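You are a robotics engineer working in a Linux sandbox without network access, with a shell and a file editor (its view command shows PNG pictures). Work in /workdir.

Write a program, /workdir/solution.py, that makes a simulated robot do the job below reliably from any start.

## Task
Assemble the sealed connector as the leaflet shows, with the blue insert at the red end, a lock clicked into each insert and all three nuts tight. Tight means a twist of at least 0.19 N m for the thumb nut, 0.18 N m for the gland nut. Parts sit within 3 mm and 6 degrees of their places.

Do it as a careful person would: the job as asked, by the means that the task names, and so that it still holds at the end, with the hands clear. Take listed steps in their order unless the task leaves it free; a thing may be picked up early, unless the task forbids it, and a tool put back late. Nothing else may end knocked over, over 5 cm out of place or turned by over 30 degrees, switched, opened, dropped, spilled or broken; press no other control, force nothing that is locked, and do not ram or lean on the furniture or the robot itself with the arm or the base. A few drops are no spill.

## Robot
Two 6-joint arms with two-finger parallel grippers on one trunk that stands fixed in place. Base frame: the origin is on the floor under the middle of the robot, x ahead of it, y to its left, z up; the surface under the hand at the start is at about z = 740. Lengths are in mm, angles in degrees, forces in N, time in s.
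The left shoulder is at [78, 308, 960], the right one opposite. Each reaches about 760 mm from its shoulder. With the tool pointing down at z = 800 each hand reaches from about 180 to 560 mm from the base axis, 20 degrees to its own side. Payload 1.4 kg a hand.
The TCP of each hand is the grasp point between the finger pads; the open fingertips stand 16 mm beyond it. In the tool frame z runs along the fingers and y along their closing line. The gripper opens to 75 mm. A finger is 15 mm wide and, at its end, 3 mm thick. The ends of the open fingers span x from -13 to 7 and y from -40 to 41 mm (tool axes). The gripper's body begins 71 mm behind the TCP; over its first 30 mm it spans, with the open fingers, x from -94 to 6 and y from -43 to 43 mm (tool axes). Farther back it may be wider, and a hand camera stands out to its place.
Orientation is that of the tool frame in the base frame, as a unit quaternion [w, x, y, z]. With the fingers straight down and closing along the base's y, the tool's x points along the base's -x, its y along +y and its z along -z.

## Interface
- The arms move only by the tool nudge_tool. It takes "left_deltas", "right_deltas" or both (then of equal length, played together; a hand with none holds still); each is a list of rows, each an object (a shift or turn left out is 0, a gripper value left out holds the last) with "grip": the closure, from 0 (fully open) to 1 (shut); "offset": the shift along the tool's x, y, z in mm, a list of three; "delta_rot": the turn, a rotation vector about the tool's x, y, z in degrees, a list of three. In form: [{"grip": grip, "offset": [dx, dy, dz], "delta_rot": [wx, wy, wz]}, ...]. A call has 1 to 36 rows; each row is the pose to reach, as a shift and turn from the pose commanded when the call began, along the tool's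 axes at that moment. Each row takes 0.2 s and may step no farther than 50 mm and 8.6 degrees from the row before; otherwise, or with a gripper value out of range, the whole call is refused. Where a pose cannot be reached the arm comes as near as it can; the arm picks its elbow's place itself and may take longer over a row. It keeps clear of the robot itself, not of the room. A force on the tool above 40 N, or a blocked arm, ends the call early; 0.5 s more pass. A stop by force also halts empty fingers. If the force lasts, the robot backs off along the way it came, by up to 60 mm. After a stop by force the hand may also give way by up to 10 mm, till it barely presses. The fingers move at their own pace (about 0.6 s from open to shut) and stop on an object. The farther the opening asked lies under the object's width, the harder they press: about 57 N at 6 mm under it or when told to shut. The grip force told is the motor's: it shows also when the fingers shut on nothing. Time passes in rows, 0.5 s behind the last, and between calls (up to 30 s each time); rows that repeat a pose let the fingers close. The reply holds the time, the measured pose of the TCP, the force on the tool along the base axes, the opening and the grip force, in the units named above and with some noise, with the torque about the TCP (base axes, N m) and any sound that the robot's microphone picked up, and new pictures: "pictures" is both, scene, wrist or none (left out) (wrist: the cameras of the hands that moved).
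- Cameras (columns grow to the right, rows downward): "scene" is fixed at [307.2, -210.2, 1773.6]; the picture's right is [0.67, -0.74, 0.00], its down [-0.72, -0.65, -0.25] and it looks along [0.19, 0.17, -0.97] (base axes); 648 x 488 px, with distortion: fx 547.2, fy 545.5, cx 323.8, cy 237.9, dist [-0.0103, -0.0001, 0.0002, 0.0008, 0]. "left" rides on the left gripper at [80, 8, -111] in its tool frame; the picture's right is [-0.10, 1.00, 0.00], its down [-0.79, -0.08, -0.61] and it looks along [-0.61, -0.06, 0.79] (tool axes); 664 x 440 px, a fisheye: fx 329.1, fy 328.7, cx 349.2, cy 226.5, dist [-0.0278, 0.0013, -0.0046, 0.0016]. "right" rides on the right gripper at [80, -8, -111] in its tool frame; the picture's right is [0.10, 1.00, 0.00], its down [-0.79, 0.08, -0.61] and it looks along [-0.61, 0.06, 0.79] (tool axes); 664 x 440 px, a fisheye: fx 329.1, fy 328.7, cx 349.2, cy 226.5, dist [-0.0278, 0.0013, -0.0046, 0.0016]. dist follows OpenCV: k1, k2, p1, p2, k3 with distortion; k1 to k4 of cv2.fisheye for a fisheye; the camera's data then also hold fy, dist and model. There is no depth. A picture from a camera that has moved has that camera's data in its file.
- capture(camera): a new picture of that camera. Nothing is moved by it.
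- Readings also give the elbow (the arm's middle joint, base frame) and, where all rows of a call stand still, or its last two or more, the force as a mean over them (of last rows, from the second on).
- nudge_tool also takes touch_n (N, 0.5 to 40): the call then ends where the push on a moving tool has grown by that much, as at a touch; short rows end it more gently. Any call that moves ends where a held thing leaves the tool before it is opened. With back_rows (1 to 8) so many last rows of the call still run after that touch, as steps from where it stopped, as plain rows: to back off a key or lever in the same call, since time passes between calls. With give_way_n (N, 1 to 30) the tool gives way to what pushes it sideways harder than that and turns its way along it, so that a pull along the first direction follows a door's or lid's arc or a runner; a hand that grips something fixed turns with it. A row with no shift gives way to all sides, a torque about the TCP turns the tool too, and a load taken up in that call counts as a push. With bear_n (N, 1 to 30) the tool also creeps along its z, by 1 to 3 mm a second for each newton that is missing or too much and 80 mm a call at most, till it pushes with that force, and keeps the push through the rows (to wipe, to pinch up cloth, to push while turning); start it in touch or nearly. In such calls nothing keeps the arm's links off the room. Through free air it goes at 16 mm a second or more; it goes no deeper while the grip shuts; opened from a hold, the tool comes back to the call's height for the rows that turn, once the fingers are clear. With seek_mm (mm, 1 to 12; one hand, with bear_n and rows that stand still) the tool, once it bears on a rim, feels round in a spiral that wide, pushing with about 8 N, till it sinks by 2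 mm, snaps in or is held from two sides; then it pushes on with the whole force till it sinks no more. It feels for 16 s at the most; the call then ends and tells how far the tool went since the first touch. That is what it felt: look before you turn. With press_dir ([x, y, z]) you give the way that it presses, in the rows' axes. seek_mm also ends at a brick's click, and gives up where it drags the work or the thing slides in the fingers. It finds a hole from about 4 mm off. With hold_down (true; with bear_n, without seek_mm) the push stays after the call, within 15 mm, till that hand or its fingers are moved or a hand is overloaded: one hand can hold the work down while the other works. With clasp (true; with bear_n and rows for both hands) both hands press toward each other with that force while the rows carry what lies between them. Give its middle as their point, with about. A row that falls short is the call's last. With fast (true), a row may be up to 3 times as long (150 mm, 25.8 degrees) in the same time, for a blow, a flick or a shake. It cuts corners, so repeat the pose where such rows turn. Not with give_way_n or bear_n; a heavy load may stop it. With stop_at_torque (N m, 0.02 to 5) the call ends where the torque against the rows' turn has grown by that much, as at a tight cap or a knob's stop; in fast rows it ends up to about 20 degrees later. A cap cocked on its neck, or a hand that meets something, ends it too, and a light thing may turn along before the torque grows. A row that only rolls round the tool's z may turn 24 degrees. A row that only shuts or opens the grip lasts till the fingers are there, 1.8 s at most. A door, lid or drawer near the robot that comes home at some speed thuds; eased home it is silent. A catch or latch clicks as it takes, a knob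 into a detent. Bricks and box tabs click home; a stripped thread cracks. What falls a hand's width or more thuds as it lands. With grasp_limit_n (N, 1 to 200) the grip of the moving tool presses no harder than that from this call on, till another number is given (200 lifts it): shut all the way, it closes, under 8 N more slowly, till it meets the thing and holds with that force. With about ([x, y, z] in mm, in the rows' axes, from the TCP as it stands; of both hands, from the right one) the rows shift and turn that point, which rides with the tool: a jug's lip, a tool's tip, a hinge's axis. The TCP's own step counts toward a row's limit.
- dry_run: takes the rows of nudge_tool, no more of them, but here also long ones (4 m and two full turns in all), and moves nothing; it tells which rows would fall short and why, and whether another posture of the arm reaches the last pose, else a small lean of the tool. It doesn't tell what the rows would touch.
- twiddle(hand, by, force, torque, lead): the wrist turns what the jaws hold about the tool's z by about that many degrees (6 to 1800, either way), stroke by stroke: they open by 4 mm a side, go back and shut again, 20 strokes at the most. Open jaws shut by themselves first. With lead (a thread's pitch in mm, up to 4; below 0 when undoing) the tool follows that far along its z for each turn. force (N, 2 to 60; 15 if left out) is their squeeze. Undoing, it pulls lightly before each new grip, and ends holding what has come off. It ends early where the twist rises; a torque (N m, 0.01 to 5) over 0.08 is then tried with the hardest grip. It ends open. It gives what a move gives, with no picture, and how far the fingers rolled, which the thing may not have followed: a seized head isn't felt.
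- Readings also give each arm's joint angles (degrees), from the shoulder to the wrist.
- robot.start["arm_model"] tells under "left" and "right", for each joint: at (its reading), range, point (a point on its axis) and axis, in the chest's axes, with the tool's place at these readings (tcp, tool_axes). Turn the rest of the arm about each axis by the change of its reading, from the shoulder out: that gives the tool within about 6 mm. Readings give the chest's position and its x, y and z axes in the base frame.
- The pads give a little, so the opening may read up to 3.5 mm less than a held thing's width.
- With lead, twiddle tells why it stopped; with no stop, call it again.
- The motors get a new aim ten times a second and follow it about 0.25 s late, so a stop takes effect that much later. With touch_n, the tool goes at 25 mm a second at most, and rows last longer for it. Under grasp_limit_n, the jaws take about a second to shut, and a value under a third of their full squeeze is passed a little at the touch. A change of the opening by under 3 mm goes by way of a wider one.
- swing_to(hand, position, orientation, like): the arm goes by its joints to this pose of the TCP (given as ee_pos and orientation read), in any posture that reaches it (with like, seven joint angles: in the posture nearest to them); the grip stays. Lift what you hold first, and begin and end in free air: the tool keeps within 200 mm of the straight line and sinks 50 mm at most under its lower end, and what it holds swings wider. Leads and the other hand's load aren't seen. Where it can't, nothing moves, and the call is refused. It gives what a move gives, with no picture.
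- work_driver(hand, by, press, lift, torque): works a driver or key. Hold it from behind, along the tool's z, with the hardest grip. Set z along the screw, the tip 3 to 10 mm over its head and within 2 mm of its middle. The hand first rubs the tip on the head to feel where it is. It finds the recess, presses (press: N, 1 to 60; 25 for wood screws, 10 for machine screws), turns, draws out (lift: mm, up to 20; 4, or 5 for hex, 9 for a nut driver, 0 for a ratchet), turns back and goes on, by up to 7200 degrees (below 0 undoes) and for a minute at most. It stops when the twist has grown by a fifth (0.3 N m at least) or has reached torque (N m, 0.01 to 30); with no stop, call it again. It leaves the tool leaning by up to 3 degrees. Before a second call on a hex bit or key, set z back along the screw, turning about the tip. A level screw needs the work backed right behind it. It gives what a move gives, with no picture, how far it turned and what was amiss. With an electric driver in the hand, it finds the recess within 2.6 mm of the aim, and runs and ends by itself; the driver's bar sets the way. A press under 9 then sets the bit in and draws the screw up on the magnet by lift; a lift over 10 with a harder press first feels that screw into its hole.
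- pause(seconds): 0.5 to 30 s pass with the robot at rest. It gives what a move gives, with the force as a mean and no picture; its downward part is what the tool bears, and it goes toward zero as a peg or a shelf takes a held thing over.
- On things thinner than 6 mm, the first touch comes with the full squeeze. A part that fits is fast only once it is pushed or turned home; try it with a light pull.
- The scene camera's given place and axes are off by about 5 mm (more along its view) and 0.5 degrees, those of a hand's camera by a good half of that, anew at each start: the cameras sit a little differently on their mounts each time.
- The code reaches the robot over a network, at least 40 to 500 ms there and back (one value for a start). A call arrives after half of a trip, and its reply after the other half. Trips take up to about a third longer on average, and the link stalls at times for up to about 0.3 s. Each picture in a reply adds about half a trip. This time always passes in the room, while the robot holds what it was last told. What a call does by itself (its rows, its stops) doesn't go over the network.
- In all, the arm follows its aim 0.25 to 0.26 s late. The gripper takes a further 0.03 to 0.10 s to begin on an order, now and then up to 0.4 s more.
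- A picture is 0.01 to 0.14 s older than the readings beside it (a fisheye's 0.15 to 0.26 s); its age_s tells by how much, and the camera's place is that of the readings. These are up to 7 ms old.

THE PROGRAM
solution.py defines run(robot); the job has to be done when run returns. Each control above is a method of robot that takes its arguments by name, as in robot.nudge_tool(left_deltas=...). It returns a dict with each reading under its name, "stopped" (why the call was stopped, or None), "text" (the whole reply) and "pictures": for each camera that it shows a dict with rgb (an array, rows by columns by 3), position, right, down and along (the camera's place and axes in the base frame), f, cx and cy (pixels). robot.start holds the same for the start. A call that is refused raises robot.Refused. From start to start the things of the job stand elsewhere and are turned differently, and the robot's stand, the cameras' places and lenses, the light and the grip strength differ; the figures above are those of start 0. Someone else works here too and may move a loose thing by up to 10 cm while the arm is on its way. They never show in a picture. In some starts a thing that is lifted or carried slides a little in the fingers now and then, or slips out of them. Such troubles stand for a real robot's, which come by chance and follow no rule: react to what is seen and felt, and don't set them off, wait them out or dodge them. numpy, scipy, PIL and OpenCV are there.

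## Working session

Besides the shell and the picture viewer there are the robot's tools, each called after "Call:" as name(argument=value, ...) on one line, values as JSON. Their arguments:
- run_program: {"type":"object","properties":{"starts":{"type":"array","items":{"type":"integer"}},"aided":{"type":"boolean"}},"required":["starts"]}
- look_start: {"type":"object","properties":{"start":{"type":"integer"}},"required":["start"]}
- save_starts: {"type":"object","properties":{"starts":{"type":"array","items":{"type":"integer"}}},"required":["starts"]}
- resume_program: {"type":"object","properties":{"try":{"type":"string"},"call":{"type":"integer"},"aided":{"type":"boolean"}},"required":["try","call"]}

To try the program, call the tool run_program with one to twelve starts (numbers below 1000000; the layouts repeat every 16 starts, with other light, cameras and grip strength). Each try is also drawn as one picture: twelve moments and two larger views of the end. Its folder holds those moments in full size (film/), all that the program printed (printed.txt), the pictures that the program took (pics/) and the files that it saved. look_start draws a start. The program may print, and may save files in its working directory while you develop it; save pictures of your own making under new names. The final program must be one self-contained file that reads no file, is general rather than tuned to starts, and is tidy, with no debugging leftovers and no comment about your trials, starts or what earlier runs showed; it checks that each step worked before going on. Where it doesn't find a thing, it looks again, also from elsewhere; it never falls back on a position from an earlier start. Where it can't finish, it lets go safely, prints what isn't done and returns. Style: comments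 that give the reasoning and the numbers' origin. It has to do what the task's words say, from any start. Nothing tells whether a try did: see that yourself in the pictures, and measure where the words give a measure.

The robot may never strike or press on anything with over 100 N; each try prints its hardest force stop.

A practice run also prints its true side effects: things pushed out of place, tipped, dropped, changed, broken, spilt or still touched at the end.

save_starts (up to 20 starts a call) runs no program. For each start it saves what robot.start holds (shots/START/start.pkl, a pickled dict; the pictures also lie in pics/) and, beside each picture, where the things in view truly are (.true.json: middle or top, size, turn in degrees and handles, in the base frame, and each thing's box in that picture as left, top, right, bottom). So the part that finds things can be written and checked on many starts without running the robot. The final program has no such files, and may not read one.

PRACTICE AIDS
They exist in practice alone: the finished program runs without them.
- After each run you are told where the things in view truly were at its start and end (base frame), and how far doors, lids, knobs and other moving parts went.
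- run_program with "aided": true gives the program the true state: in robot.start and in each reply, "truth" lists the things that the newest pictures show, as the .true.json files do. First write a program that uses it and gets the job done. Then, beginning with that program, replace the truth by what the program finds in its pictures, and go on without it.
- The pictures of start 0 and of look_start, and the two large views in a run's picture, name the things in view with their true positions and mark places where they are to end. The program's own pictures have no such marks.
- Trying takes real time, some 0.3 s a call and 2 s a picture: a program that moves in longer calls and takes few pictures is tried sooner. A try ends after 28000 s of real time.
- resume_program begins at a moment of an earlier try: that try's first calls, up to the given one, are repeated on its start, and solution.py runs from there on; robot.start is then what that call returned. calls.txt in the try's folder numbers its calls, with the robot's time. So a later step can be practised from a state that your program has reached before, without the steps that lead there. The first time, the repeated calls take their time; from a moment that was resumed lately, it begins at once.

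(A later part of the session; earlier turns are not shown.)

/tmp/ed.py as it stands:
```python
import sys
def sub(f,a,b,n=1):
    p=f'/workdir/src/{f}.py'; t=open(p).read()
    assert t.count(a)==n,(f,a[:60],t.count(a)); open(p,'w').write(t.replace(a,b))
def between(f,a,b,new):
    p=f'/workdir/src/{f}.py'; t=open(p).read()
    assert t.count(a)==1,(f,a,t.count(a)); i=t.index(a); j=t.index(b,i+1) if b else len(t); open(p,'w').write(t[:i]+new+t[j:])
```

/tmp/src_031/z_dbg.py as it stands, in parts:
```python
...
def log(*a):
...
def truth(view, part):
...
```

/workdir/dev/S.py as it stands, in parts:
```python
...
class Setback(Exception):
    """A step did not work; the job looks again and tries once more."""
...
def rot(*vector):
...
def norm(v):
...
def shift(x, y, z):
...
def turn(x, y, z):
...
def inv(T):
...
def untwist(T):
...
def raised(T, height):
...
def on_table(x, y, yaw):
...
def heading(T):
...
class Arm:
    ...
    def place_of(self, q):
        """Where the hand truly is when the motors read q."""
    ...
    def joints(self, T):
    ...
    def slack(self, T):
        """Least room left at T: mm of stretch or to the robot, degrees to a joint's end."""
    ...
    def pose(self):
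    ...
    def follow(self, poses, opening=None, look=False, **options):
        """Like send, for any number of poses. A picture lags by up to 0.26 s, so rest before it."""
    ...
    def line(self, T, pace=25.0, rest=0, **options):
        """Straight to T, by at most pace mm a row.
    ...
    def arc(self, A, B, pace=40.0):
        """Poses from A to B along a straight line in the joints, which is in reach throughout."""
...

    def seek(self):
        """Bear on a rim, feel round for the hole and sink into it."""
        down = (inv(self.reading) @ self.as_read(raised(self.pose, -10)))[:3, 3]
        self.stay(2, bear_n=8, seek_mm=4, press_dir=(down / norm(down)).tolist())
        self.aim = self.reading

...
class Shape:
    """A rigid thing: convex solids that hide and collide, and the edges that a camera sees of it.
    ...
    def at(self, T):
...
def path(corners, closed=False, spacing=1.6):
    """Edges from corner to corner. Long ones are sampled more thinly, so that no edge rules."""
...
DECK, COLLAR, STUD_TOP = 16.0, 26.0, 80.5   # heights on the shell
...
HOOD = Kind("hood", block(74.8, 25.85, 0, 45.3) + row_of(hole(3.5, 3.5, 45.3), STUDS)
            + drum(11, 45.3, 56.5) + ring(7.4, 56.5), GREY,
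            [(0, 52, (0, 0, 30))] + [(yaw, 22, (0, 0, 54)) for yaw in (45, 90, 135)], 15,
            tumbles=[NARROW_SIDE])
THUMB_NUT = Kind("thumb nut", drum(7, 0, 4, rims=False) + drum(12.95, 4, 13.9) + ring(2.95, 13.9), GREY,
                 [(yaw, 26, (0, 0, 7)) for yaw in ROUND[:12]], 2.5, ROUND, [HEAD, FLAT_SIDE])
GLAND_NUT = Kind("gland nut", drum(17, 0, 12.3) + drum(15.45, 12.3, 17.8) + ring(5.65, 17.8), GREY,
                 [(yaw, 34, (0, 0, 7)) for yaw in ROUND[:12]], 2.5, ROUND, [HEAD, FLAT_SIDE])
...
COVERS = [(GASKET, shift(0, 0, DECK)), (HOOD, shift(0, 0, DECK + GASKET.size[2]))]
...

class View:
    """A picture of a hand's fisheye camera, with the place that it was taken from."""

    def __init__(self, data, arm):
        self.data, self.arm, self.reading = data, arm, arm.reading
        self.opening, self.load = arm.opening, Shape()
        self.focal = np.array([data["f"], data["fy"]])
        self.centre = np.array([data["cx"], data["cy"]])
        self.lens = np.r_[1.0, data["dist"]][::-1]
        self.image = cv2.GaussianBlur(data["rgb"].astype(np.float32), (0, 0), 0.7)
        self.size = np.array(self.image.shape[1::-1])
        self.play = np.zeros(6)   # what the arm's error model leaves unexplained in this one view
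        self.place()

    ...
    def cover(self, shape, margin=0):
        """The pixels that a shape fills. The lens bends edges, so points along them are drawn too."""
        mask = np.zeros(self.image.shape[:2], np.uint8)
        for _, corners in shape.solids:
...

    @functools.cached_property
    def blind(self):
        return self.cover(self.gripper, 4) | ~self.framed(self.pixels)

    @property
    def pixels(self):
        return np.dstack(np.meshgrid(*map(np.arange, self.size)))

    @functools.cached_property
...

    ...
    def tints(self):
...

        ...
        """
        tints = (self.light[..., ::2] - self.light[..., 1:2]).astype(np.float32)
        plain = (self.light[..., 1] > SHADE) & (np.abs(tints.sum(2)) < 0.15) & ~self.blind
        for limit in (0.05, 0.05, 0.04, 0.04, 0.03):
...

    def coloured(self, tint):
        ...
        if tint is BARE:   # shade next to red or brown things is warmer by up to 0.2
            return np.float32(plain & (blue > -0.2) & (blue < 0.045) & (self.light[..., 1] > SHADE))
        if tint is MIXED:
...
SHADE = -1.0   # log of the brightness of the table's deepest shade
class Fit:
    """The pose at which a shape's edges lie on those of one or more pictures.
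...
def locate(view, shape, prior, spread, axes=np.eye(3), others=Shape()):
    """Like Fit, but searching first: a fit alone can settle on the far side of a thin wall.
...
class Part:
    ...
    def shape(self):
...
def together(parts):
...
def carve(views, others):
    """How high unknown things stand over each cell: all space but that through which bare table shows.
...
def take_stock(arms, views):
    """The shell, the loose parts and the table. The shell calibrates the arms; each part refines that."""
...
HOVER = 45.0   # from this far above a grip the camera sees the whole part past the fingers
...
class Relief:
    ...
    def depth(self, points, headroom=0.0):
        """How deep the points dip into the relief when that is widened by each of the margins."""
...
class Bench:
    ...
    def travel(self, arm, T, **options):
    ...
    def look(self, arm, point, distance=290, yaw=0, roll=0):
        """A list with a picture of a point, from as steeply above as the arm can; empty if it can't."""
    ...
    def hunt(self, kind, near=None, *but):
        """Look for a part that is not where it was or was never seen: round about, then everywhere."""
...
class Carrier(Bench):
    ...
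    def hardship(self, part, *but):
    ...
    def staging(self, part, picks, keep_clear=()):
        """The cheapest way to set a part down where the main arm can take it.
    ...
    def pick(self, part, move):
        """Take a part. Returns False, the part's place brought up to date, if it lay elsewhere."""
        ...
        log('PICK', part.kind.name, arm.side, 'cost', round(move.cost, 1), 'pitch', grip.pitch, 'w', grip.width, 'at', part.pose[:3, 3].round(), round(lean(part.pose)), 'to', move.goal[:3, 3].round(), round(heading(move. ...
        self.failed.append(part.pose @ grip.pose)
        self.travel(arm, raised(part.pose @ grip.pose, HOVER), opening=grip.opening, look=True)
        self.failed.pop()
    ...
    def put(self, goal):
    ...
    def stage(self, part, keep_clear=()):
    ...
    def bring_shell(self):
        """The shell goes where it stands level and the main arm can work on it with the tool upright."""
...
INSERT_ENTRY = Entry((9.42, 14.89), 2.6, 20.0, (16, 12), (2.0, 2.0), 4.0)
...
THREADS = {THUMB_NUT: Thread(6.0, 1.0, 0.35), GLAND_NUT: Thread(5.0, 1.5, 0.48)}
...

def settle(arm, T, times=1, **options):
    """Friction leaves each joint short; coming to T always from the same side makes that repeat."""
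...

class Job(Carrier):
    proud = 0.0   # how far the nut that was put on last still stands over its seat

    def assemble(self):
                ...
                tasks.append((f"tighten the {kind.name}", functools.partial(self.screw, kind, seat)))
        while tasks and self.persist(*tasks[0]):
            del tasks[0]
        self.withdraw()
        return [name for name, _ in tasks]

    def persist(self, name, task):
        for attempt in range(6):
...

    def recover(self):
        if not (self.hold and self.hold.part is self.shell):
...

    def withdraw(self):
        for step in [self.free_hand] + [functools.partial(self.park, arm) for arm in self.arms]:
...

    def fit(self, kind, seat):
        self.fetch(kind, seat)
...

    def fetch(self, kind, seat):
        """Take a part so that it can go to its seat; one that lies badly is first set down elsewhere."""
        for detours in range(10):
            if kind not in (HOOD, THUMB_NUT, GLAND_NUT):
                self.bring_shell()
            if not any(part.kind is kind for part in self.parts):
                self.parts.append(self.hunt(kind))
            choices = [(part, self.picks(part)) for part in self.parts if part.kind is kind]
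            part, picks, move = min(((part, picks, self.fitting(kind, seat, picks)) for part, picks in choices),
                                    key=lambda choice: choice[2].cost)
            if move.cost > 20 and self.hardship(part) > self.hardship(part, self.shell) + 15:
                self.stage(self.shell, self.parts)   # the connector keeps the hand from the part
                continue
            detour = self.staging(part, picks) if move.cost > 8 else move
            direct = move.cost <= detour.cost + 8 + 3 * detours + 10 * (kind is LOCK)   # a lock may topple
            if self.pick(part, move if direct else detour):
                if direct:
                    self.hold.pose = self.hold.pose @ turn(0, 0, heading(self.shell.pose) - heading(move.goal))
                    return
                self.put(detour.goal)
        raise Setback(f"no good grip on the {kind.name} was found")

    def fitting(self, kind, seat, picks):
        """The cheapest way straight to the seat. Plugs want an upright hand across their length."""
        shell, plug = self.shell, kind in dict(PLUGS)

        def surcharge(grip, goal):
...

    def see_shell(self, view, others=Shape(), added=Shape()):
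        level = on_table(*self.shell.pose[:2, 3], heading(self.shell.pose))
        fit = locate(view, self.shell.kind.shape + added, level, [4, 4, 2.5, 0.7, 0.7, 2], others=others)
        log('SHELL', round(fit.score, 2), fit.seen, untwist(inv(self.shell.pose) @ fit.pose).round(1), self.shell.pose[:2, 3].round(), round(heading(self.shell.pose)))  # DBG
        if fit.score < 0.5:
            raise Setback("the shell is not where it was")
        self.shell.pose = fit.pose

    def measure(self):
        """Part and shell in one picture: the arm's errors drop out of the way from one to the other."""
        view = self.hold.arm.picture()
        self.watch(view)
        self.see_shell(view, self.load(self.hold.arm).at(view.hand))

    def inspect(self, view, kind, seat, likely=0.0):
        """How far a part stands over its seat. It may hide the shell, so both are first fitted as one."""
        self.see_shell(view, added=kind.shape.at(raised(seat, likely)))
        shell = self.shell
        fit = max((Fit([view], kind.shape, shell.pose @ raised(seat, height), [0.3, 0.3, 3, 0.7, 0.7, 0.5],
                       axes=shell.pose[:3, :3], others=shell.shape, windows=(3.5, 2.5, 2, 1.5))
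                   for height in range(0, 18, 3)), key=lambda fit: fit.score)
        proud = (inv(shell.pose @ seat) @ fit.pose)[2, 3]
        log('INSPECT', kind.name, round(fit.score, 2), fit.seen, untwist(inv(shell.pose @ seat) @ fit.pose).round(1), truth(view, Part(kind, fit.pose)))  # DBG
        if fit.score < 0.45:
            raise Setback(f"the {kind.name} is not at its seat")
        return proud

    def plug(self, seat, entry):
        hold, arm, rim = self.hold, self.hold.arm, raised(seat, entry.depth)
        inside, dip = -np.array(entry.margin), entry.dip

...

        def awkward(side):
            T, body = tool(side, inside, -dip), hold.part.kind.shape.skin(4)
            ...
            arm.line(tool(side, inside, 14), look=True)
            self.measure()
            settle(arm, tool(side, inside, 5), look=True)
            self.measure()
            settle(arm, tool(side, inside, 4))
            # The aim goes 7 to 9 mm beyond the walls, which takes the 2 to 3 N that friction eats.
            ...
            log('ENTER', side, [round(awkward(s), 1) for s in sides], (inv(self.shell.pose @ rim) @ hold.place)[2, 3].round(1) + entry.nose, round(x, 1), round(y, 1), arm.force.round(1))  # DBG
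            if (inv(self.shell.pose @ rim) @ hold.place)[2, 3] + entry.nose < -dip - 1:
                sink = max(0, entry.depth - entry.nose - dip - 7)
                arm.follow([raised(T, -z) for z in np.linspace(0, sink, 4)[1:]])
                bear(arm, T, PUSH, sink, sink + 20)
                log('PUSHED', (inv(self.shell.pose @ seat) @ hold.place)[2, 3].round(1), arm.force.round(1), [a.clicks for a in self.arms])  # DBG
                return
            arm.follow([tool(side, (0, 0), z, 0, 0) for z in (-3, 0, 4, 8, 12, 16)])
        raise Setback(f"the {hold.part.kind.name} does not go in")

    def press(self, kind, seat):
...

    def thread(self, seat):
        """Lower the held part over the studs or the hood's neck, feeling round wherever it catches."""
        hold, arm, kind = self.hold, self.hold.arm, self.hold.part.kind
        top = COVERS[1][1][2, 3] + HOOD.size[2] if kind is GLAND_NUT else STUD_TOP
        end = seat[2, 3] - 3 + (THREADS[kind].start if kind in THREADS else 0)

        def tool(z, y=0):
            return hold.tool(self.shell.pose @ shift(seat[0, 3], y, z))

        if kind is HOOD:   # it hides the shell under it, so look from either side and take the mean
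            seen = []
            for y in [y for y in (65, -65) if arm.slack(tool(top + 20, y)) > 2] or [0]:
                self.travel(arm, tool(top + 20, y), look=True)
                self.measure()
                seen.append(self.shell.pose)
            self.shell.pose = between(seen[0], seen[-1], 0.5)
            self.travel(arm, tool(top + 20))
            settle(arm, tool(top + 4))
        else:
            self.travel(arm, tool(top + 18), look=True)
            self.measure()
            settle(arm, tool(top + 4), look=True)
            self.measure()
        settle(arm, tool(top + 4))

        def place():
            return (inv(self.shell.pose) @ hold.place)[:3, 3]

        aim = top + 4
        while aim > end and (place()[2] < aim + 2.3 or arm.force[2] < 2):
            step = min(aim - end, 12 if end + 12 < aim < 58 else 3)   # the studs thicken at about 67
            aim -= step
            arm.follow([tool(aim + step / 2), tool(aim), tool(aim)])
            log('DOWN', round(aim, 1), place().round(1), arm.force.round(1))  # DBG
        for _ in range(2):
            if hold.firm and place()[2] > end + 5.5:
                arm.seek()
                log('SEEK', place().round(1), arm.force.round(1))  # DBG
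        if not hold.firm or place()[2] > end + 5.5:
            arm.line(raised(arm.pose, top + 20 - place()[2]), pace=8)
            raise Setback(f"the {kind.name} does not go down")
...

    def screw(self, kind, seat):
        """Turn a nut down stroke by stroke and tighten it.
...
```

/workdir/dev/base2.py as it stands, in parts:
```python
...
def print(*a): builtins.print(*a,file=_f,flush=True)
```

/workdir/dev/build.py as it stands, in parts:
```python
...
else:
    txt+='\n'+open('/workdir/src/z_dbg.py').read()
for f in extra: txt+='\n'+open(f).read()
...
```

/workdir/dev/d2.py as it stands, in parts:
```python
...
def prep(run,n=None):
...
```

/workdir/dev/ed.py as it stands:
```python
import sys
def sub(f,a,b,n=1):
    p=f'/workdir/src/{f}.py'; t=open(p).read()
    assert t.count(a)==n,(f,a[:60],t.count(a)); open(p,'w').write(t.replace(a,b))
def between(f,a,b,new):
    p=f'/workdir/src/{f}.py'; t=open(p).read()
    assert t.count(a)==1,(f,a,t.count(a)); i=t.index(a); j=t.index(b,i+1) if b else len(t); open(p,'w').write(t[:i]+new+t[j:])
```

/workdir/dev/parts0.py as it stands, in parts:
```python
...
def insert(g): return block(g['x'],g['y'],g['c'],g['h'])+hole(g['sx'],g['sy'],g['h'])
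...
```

```bash
cd /workdir/runs; cat 031_start*/out.txt 025_start*/out.txt | grep INSPECT | sed -E 's/^\[[0-9]+\] INSPECT //' | awk '{k=$1; if ($2=="insert"||$2=="nut") {s=$3} else {s=$2}; a[k]=a[k]" "s} END {for (k in a) print k, a[k]}'; cat 031_start*/out.txt | grep " SHELL " | awk '{print int($3*20)/20}' | sort -n | uniq -c; cat 031_start*/out.txt | grep " HAND " | awk '{m=$3>$4?$3:$4; print int(m*20)/20}' | sort -n | uniq -c;  cd ../dev; awk '/^\[34[0-9]\]|^\[35[0-7]\]/' ../runs/031_start1/out.txt | grep -E "[A-Z]{4}" | sed -E "s/np.float64\(([^)]*)\)/\1/g; s/  +/ /g" | cut -c1-200
```

```text
lock  0.87 0.91 0.98 0.87 0.97 0.8 0.94 0.81 0.69 1.0 0.88 0.81 0.95 0.98 0.92 1.0 0.9 0.84 0.81 0.96 0.83 0.88 0.94 0.96 0.94 0.77 0.84 0.77 1.0 0.95 0.99 0.93 0.98 0.96 0.97 0.99 0.86 0.77 1.0 0.91
gland  0.72 0.65 0.78 0.77 0.75 0.7 0.7 0.7 0.7 0.71 0.68 0.69 0.67
gasket  0.86 0.99 0.83 0.89 0.9 0.94 0.84
yellow  1.0 0.99 0.92 1.0 0.96 0.99 1.0 0.97 0.99 0.91
white  0.98 0.99 1.0 0.95 1.0 0.98 1.0 0.79 0.96 0.96
thumb  0.79 0.76 0.87 0.73 0.76 0.77 0.79 0.75 0.91 0.78 0.81 0.9 0.82 0.83 0.75 0.85 0.88 0.83 0.8 0.89 0.86 0.89 0.9 0.87 0.88 0.85 0.81 0.71 0.88 0.76 0.86 0.79 0.83 0.8 0.82 0.83 0.75 0.89 0.84 0.68 0.61 0.71 0.78 0.83 0.66 0.82 0.8 0.77 0.77 0.73 0.74 0.68 0.67 0.73 0.72 0.71 0.68 0.88 0.71 0.87 0.72 0.82 0.85 0.73 0.86 0.85 0.79 0.76 0.78 0.75 0.8 0.8 0.79 0.77 0.85 0.78 0.73 0.73 0.85 0.83 0.83 0.93 0.88 0.91 0.86 0.89 0.9 0.93 0.87 0.94 0.91 0.92 0.87 0.84 0.88
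hood  0.81 0.82 0.89 0.9 0.91 0.92 0.86
green  0.95 0.94 0.91 0.94 0.91 0.96 0.95 0.98 0.94 0.9
blue  0.94 1.0 0.92 0.96 0.86 0.98 0.95 0.98 0.97 0.94
      1 0.3
     11 0.6
     49 0.65
     69 0.7
     78 0.75
     69 0.8
     21 0.85
      2 0.9
      1 0.95
      3 0.6
      2 0.65
      7 0.7
     48 0.75
     93 0.8
    107 0.85
    130 0.9
     68 0.95
      4 1
[340] HAND 0.62 0.79 76 [ 3.8 -2.3 2. ] [-1.7 1.2 2.4] 22.8
[340] SHELL 0.62 721 [ 1.7 0.8 0.2 0.5 -0.3 0.2] [ 366. -169.] -179
[345] ENTER [ 1 -1] [4.7, 103.9, inf, 3.2] -7.6 5.9 -10.5 [-0.5 0.3 0.5]
[353] PUSHED -5.1 [-4.4 0.7 11.3] [0, 2]
[356] SHELL 0.33 827 [-8.9 10.2 -4.7 0.2 1.3 -1.4] [ 358. -159.] -179
[356] SETBACK fit the lock the shell is not where it was
```

```bash
cd /workdir/dev; export OMP_NUM_THREADS=1; cat > /tmp/e2.py <<'E'
from ed import *
sub('b_arm','''    def seek(self):''','''    def seek(self, width):''')
sub('b_arm','''seek_mm=4,''','''seek_mm=width,''')
between('k_job','    def persist(self','    def recover(','''    def persist(self, name, task, attempts=6, between=None):
        for attempt in range(attempts):
            try:
                if attempt and between:
                    between()
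                log('TASK', name, attempt)  # DBG
                task()
                return True
            except (Setback, ValueError, self.arms[0].robot.Refused) as trouble:
                print(f"{name}: {trouble}")
                log('SETBACK', name, trouble, traceback.format_exc() if not isinstance(trouble, Setback) else '')  # DBG
                snapshot(self)  # DBG
        return False

''')
sub('k_job','''        while tasks and self.persist(*tasks[0]):
            del tasks[0]
        self.withdraw()
''','''        while tasks and self.persist(*tasks[0], 8, self.recover):
            del tasks[0]
        self.persist("let go", self.free_hand, 3)
        for arm in self.arms:
            self.persist(f"withdraw the {arm.side} arm", functools.partial(self.park, arm), 2)
''')
sub('k_job','''task, attempts=6, between=None):''','''task, attempts, recover=None):''')
sub('k_job','''                if attempt and between:
                    between()
''','''                if attempt and recover and self.main:
                    recover()
''')
between('k_job','    def withdraw(self','    def fit(','')
between('k_job','    def fetch(self','    def fitting(','''    def fetch(self, kind, seat):
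        """Take a part so that it can go to its seat; one that lies badly is first set down elsewhere."""
        for detours in range(10):
            # One that an earlier attempt has left over the seat has to be taken out first.
            astray = [part for part in self.parts
                      if part.kind is kind and norm((part.pose - self.shell.pose @ seat)[:2, 3]) < 12]
            if not astray and kind not in (HOOD, THUMB_NUT, GLAND_NUT):
                self.bring_shell()
            if not any(part.kind is kind for part in self.parts):
                self.parts.append(self.hunt(kind))
            choices = [(part, self.picks(part)) for part in astray or self.parts if part.kind is kind]
            part, picks, move = min(((*choice, self.fitting(kind, seat, choice[1])) for choice in choices),
                                    key=lambda choice: (choice[2].cost, choice[1][0][0] if choice[1] else math.inf))
            if move.cost > 20 and not astray and self.hardship(part) > self.hardship(part, self.shell) + 15:
                self.stage(self.shell, self.parts)   # the connector keeps the hand from the part
                continue
            detour = self.staging(part, picks) if move.cost > 8 else move
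            direct = move.cost <= detour.cost + 8 + 3 * detours
            if self.pick(part, move if direct else detour):
                if direct:
                    self.hold.pose = self.hold.pose @ turn(0, 0, heading(self.shell.pose) - heading(move.goal))
                    return
                self.put(detour.goal)
        raise Setback(f"no good grip on the {kind.name} was found")

''')
between('k_job','    def see_shell(self','    def measure(','''    def see_shell(self, view, others=Shape(), added=Shape()):
        level = on_table(*self.shell.pose[:2, 3], heading(self.shell.pose))
        for slide in (4, 9):   # it slides on the table when a plug is pushed into a corner
            fit = locate(view, self.shell.kind.shape + added, level, [slide, slide, 2.5, 0.7, 0.7, slide / 2],
                         others=others)
            log('SHELL', round(fit.score, 2), fit.seen, untwist(inv(self.shell.pose) @ fit.pose).round(1), self.shell.pose[:2, 3].round(), round(heading(self.shell.pose)))  # DBG
            if fit.score > 0.5:
                self.shell.pose = fit.pose
                return
        raise Setback("the shell is not where it was")

''')
between('k_job','    def inspect(self','    def plug(','''    def inspect(self, view, kind, seat, likely=0.0):
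        """How far a part stands over its seat. Where the picture given leaves doubt, more are taken."""
        shell = self.shell
        more = (view for yaw in (50, -50) for view in self.look(self.main, (shell.pose @ seat)[:3, 3], 200, yaw))
        for view in itertools.chain([view], more):
            with contextlib.suppress(Setback):   # the part may hide the shell, so both are first fitted as one
                self.see_shell(view, added=kind.shape.at(raised(seat, likely)))
                fit = max((Fit([view], kind.shape, shell.pose @ raised(seat, height), [0.3, 0.3, 3, 0.7, 0.7, 0.5],
                               axes=shell.pose[:3, :3], others=shell.shape, windows=(3.5, 2.5, 2, 1.5))
                           for height in range(0, 18, 3)), key=lambda fit: fit.score)
                log('INSPECT', kind.name, round(fit.score, 2), fit.seen, untwist(inv(shell.pose @ seat) @ fit.pose).round(1), truth(view, Part(kind, fit.pose)))  # DBG
                if fit.score > 0.5:
                    return (inv(shell.pose @ seat) @ fit.pose)[2, 3]
        raise Setback(f"the {kind.name} is not at its seat")

''')
sub('k_job','''            self.measure()
            settle(arm, tool(side, inside, 4))
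''','''            self.measure()
            settle(arm, tool(side, inside, 4))
            clicks = arm.clicks
''')
sub('k_job','''[a.clicks for a in self.arms])  # DBG
                return
            arm.follow([tool(side, (0, 0), z, 0, 0) for z in (-3, 0, 4, 8, 12, 16)])
''','''[a.clicks for a in self.arms])  # DBG
                if entry is INSERT_ENTRY or arm.clicks > clicks or depth() > -entry.depth - 3.5:
                    return   # a lock that sinks too far without a click has missed its slot
            arm.follow([tool(side, (0, 0), z, 0, 0) for z in np.linspace(depth() + entry.nose, 16, 7)[1:]])
''')
sub('k_job','''            if (inv(self.shell.pose @ rim) @ hold.place)[2, 3] + entry.nose < -dip - 1:
''','''            if depth() + entry.nose < -dip - 1:
''')
sub('k_job','''        def awkward(side):''','''        def depth():
            return (inv(self.shell.pose @ rim) @ hold.place)[2, 3]

        def awkward(side):''')
between('k_job','    def thread(self','    def screw(','''    def thread(self, seat):
        """Lower the held part over the studs or the hood's neck, where it has about 1 mm of play."""
        hold, arm, kind = self.hold, self.hold.arm, self.hold.part.kind
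        top = COVERS[1][1][2, 3] + HOOD.size[2] if kind is GLAND_NUT else STUD_TOP
        end = seat[2, 3] - 3 + (THREADS[kind].start if kind in THREADS else 0)

        def tool(z, y=0):
            return hold.tool(self.shell.pose @ shift(seat[0, 3], y, z))

        def place():
            return (inv(self.shell.pose) @ hold.place)[:3, 3] - [seat[0, 3], 0, 0]

        def sight():
            if kind is HOOD:   # it hides the shell under it, so look from either side and take the mean
                seen = []
                for y in [y for y in (65, -65) if arm.slack(tool(top + 20, y)) > 2] or [0]:
                    self.travel(arm, tool(top + 20, y), look=True)
                    self.measure()
                    seen.append(self.shell.pose)
                self.shell.pose = between(seen[0], seen[-1], 0.5)
                self.travel(arm, tool(top + 20))
                settle(arm, tool(top + 4))
            else:
                self.travel(arm, tool(top + 18), look=True)
                self.measure()
                settle(arm, tool(top + 4), look=True)
                self.measure()

        for attempt in range(8):
            sight()
            # What looking leaves of the errors repeats, so later attempts go round the place seen.
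            self.shell.pose = self.shell.pose @ shift(*rot(0, 0, 137.5 * attempt) @ [1.2 * (attempt > 1), 0, 0])
            for _ in range(3):
                settle(arm, tool(top + 4))
                if norm(place()[:2]) < 0.7:
                    break
            aim = top + 4
            while aim > end and (place()[2] < aim + 2.3 or arm.force[2] < 2):
                step = min(aim - end, 12 if end + 12 < aim < 58 else 3)   # the studs thicken at about 67
                aim -= step
                arm.follow([tool(aim + step / 2), tool(aim), tool(aim)])
                log('DOWN', round(aim, 1), place().round(1), arm.force.round(1))  # DBG
            if hold.firm and place()[2] > end + 5.5:
                arm.seek(7 if attempt % 2 else 4)
                log('SEEK', attempt, place().round(1), arm.force.round(1))  # DBG
            if hold.firm and place()[2] < end + 5.5:
                self.shell.pose = self.shell.pose @ shift(*place()[:2], 0)   # it slides along
                return
            arm.line(raised(arm.pose, top + 20 - place()[2]), pace=8)
            if not hold.firm:
                break
        raise Setback(f"the {kind.name} does not go down")

''')
between('k_job','def settle(','\n\nclass Job','''def settle(arm, T, **options):
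    """Friction leaves each joint short; coming to T always from the same side makes that repeat."""
    q, run_up = arm.joints(T)[0], np.array([1, -1, -1, 1, 1.2, 1.5])
    arm.aim, start = arm.reading, arm.place_of(q + run_up)
    arm.follow(arm.arc(arm.pose, start, 15) + [start, arm.place_of(q + run_up / 2), T, T], **options)
''')
sub('j_carry','''        self.failed.append(part.pose @ grip.pose)
        self.travel(arm, raised(part.pose @ grip.pose, HOVER)''','''        snapshot(self)  # DBG
        self.failed.append(part.pose @ grip.pose)
        self.travel(arm, raised(part.pose @ grip.pose, HOVER)''')
open('/workdir/src/z_dbg.py','a').write('''

def snapshot(j):
    if _out is None or j.shell is None: return
    with open('states.pkl', 'ab') as f:
        pickle.dump(dict(call=_calls[0], shell=j.shell.pose, parts=[(p.kind.name, p.pose) for p in j.parts], hold=j.hold and (j.hold.part.kind.name, j.hold.pose),
                         clutter=cv2.imencode('.png', j.clutter.astype(np.uint8))[1], top=cv2.imencode('.png', j.top.astype(np.uint8))[1], main=j.main and j.main.side, failed=list(j.failed),
                         errors=[a.errors for a in j.arms], mount=[a.mount for a in j.arms], colour=[a.table_colour for a in j.arms]), f)
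''')
E
python /tmp/e2.py 2>&1 || (cp /tmp/e2.py . ; echo fail); grep -n "settle(" ../src/*.py
```

```text
../src/k_job.py:27:def settle(arm, T, **options):
../src/k_job.py:196:            settle(arm, tool(side, inside, 5), look=True)
../src/k_job.py:198:            settle(arm, tool(side, inside, 4))
../src/k_job.py:255:                settle(arm, tool(top + 4))
../src/k_job.py:259:                settle(arm, tool(top + 4), look=True)
../src/k_job.py:267:                settle(arm, tool(top + 4))
```

```bash
cd /workdir/dev; export OMP_NUM_THREADS=1; cat > /tmp/m.py <<'E'
import sys; sys.path.insert(0,'/workdir/dev')
from d4 import *
import resource
S.log=lambda *a:0
print(resource.getrusage(0).ru_maxrss/1e3)
robot,arms,views,T=prep('031_start3'); print(resource.getrusage(0).ru_maxrss/1e3)
shell,parts,top=take_stock(list(arms.values()),views); print(resource.getrusage(0).ru_maxrss/1e3)
carve(views,together([shell]+parts)); print(resource.getrusage(0).ru_maxrss/1e3)
print({k:(v.nbytes/1e6,v.dtype) for k,v in vars(views[0]).items() if isinstance(v,np.ndarray) and v.nbytes>1e5})
E
(timeout 200 python p1.py 0 4 14 > /tmp/p1a.txt 2>&1 &) ; sleep 2; time python /tmp/m.py; cat /tmp/p1a.txt; cat /sys/fs/cgroup/memory.max 2>/dev/null; nproc; ps aux | head -20
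```

```text
104.048
209.592
438.812
438.812
{'image': (3.50592, dtype('float32')), 'blind': (0.29216, dtype('bool')), 'light': (3.50592, dtype('float32')), 'tints': (2.33728, dtype('float32')), 'crests': (2.33728, dtype('float32'))}
0 she:r25w56c7>(300,-60) blu:l55w30c13>(360,-10) blu:r10w30c1 gre:l45w19c8>(360,-10) gre:r10w30c3 yel:r10w30c2 loc:l10w24c6 loc:l10w24c6 loc:l15w24c8 loc:l45w24c7>(360,0) gas:r25w52c12 thu:r10w26c1 10
4 thu:r0w26c4>(300,-60) she:r20w56c8>(390,-240) blu:l20w30c4>(300,10) whi:l5w19c4>(300,40) gre:l25w19c4>(300,-10) yel:l10w19c4>(300,50) loc:l25w8c4>(300,30) loc:l5w24c3>(300,50) loc:l50w24c8>(300,-10) loc:l100w24c7>(305,-1) loc:r45w24c12>(480,-170) hoo:r15w52c2 18
14 gla:r5w34c108>(280,-70) she:r20w56c8>(370,-190) blu:l30w30c6>(410,-60) blu:r10w30c1 gre:l20w30c5>(410,-60) gre:r10w30c1 yel:r15w30c4 loc:r25w8c3>(420,-90) loc:l15w24c4>(410,-60) loc:r10w24c1 loc:l20w24c5>(410,-60) loc:r10w24c1 loc:l30w24c6>(410,-60) loc:r10w24c1 hoo:r15w52c2 thu:r10w26c1 15
1
USER       PID %CPU %MEM    VSZ   RSS TTY      STAT START   TIME COMMAND
root         1  0.2  0.3  66016 14020 ?        S<Ll 09:50   1:53 /process_api --firecracker-init --addr 0.0.0.0:2024 --max-ws-buffer-size 32768 --block-local-connections --log-vsock-port 5002 --control-vsock-port 5001 --listen-vsock-port 2024 --tcp-readiness-only --auth-required
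root         2  0.0  0.0      0     0 ?        S    09:50   0:00 [kthreadd]
root         3  0.0  0.0      0     0 ?        S    09:50   0:00 [pool_workqueue_release]
root         4  0.0  0.0      0     0 ?        I<   09:50   0:00 [kworker/R-rcu_gp]
root         5  0.0  0.0      0     0 ?        I<   09:50   0:00 [kworker/R-sync_wq]
root         6  0.0  0.0      0     0 ?        I<   09:50   0:00 [kworker/R-kvfree_rcu_reclaim]
root         7  0.0  0.0      0     0 ?        I<   09:50   0:00 [kworker/R-slub_flushwq]
root         8  0.0  0.0      0     0 ?        I<   09:50   0:00 [kworker/R-netns]
root        10  0.0  0.0      0     0 ?        I<   09:50   0:00 [kworker/0:0H-kblockd]
root        13  0.0  0.0      0     0 ?        I<   09:50   0:00 [kworker/R-mm_percpu_wq]
root        14  0.0  0.0      0     0 ?        S    09:50   0:00 [ksoftirqd/0]
root        15  0.0  0.0      0     0 ?        I    09:50   0:03 [rcu_preempt]
root        16  0.0  0.0      0     0 ?        S    09:50   0:00 [rcu_exp_par_gp_kthread_worker/0]
root        17  0.0  0.0      0     0 ?        S    09:50   0:00 [rcu_exp_gp_kthread_worker]
root        18  0.0  0.0      0     0 ?        S    09:50   0:00 [migration/0]
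root        19  0.0  0.0      0     0 ?        I<   09:50   0:00 [kworker/R-vmap_drain]
root        20  0.0  0.0      0     0 ?        I<   09:50   0:00 [kworker/R-vmap_drain_helpers]
root        21  0.0  0.0      0     0 ?        S    09:50   0:00 [cpuhp/0]
root        22  0.0  0.0      0     0 ?        S    09:50   0:00 [cpuhp/1]
real	1m13.590s
user	1m8.022s
sys	0m1.211s
```

```bash
cd /workdir/runs; ls -la --time-style=full-iso tmp 031_start3 031_start1 | head -40; stat -c '%w %n' 031_start3/out.txt 031_start3/calls.txt 031_start1/out.txt; grep -c . 031_start3/calls.txt; ps aux --sort=-time | head -5
```

```text
031_start1:
total 85944
drwxr-xr-x  4 agent agent     4096 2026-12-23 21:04:37.696319292 +0000 .
drwxr-xr-x 61 agent agent     4096 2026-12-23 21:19:03.352360676 +0000 ..
-rw-r--r--  1 agent agent    13754 1970-01-01 00:00:00.000000000 +0000 calls.txt
drwxr-xr-x  2 agent agent     4096 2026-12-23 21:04:37.592319287 +0000 film
-rw-r--r--  1 agent agent  1375611 1970-01-01 00:00:00.000000000 +0000 film.png
-rw-r--r--  1 agent agent    82392 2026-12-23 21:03:28.444315981 +0000 out.txt
drwxr-xr-x  2 agent agent    20480 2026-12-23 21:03:14.940816861 +0000 pics
-rw-r--r--  1 agent agent      481 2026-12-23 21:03:28.444315981 +0000 printed.txt
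-rw-r--r--  1 agent agent    96374 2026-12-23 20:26:07.572222078 +0000 solution.py
-rw-r--r--  1 agent agent  2708730 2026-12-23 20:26:08.840208914 +0000 start.pkl
-rw-r--r--  1 agent agent 83672496 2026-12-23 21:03:14.968315337 +0000 views.pkl

031_start3:
total 75972
drwxr-xr-x  4 agent agent     4096 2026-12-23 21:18:29.240359045 +0000 .
drwxr-xr-x 61 agent agent     4096 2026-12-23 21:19:03.352360676 +0000 ..
-rw-r--r--  1 agent agent    19851 1970-01-01 00:00:00.000000000 +0000 calls.txt
drwxr-xr-x  2 agent agent     4096 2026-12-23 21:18:29.172359042 +0000 film
-rw-r--r--  1 agent agent  1296757 1970-01-01 00:00:00.000000000 +0000 film.png
-rw-r--r--  1 agent agent   111193 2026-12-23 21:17:36.148356507 +0000 out.txt
drwxr-xr-x  2 agent agent    16384 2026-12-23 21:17:27.717081155 +0000 pics
-rw-r--r--  1 agent agent      104 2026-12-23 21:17:36.148356507 +0000 printed.txt
-rw-r--r--  1 agent agent    96374 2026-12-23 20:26:07.712944058 +0000 solution.py
-rw-r--r--  1 agent agent  2708724 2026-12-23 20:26:09.132208928 +0000 start.pkl
-rw-r--r--  1 agent agent 73509899 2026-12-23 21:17:27.740356105 +0000 views.pkl

tmp:
total 12
drwxr-xr-x  2 agent agent 4096 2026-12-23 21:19:03.352360676 +0000 .
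drwxr-xr-x 61 agent agent 4096 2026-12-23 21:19:03.352360676 +0000 ..
-rw-r--r--  1 agent agent 2608 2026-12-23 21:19:03.374427325 +0000 out.txt
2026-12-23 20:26:09.032208923 +0000 031_start3/out.txt
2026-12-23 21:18:29.172359042 +0000 031_start3/calls.txt
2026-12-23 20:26:08.744208909 +0000 031_start1/out.txt
853
USER       PID %CPU %MEM    VSZ   RSS TTY      STAT START   TIME COMMAND
root         1  0.2  0.3  66016 14024 ?        S<Ll 09:50   1:53 /process_api --firecracker-init --addr 0.0.0.0:2024 --max-ws-buffer-size 32768 --block-local-connections --log-vsock-port 5002 --control-vsock-port 5001 --listen-vsock-port 2024 --tcp-readiness-only --auth-required
root      6989  0.3  0.0      0     0 ?        I    19:19   0:34 [kdamond.0]
root        15  0.0  0.0      0     0 ?        I    09:50   0:03 [rcu_preempt]
```

```bash
cd /workdir/dev; export OMP_NUM_THREADS=1; cat > /tmp/e3.py <<'E'
from ed import *
sub('e_view','''class View:''','''def fleeting(method):
    """A property that is large but quickly made anew, and so is kept for the last few pictures only."""
    return property(functools.lru_cache(4)(method))


class View:''')
sub('e_view','''        self.image = cv2.GaussianBlur(data["rgb"].astype(np.float32), (0, 0), 0.7)
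        self.size = np.array(self.image.shape[1::-1])
''','''        self.size = np.array(data["rgb"].shape[1::-1])
''')
sub('e_view','''mask = np.zeros(self.image.shape[:2], np.uint8)''','''mask = np.zeros(self.size[::-1], np.uint8)''')
sub('e_view','''    @functools.cached_property
    def light(self):''','''    @fleeting
    def image(self):
        return cv2.GaussianBlur(self.data["rgb"].astype(np.float32), (0, 0), 0.7)

    @fleeting
    def light(self):''')
sub('e_view','''    @functools.cached_property
    def tints(self):''','''    @functools.cached_property
    def lit(self):
        return self.light[..., 1] > SHADE

    @functools.cached_property
    def tints(self):''')
sub('e_view','''plain = (self.light[..., 1] > SHADE) & (np.abs''','''plain = self.lit & (np.abs''')
sub('e_view','''(blue < 0.045) & (self.light[..., 1] > SHADE))''','''(blue < 0.045) & self.lit)''')
sub('e_view','''    @functools.cached_property
    def crests(self):''','''    @fleeting
    def crests(self):''')
E
python /tmp/e3.py; time python /tmp/m.py; du -sh /workdir/runs; df -h /workdir | tail -1
```

```text
103.996
154.992
295.792
295.792
{'blind': (0.29216, dtype('bool')), 'lit': (0.29216, dtype('bool')), 'tints': (2.33728, dtype('float32'))}
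3.1G	/workdir/runs
/dev/vda        252G  4.6G   77G   6% /
real	1m5.333s
user	1m5.215s
sys	0m0.992s
```

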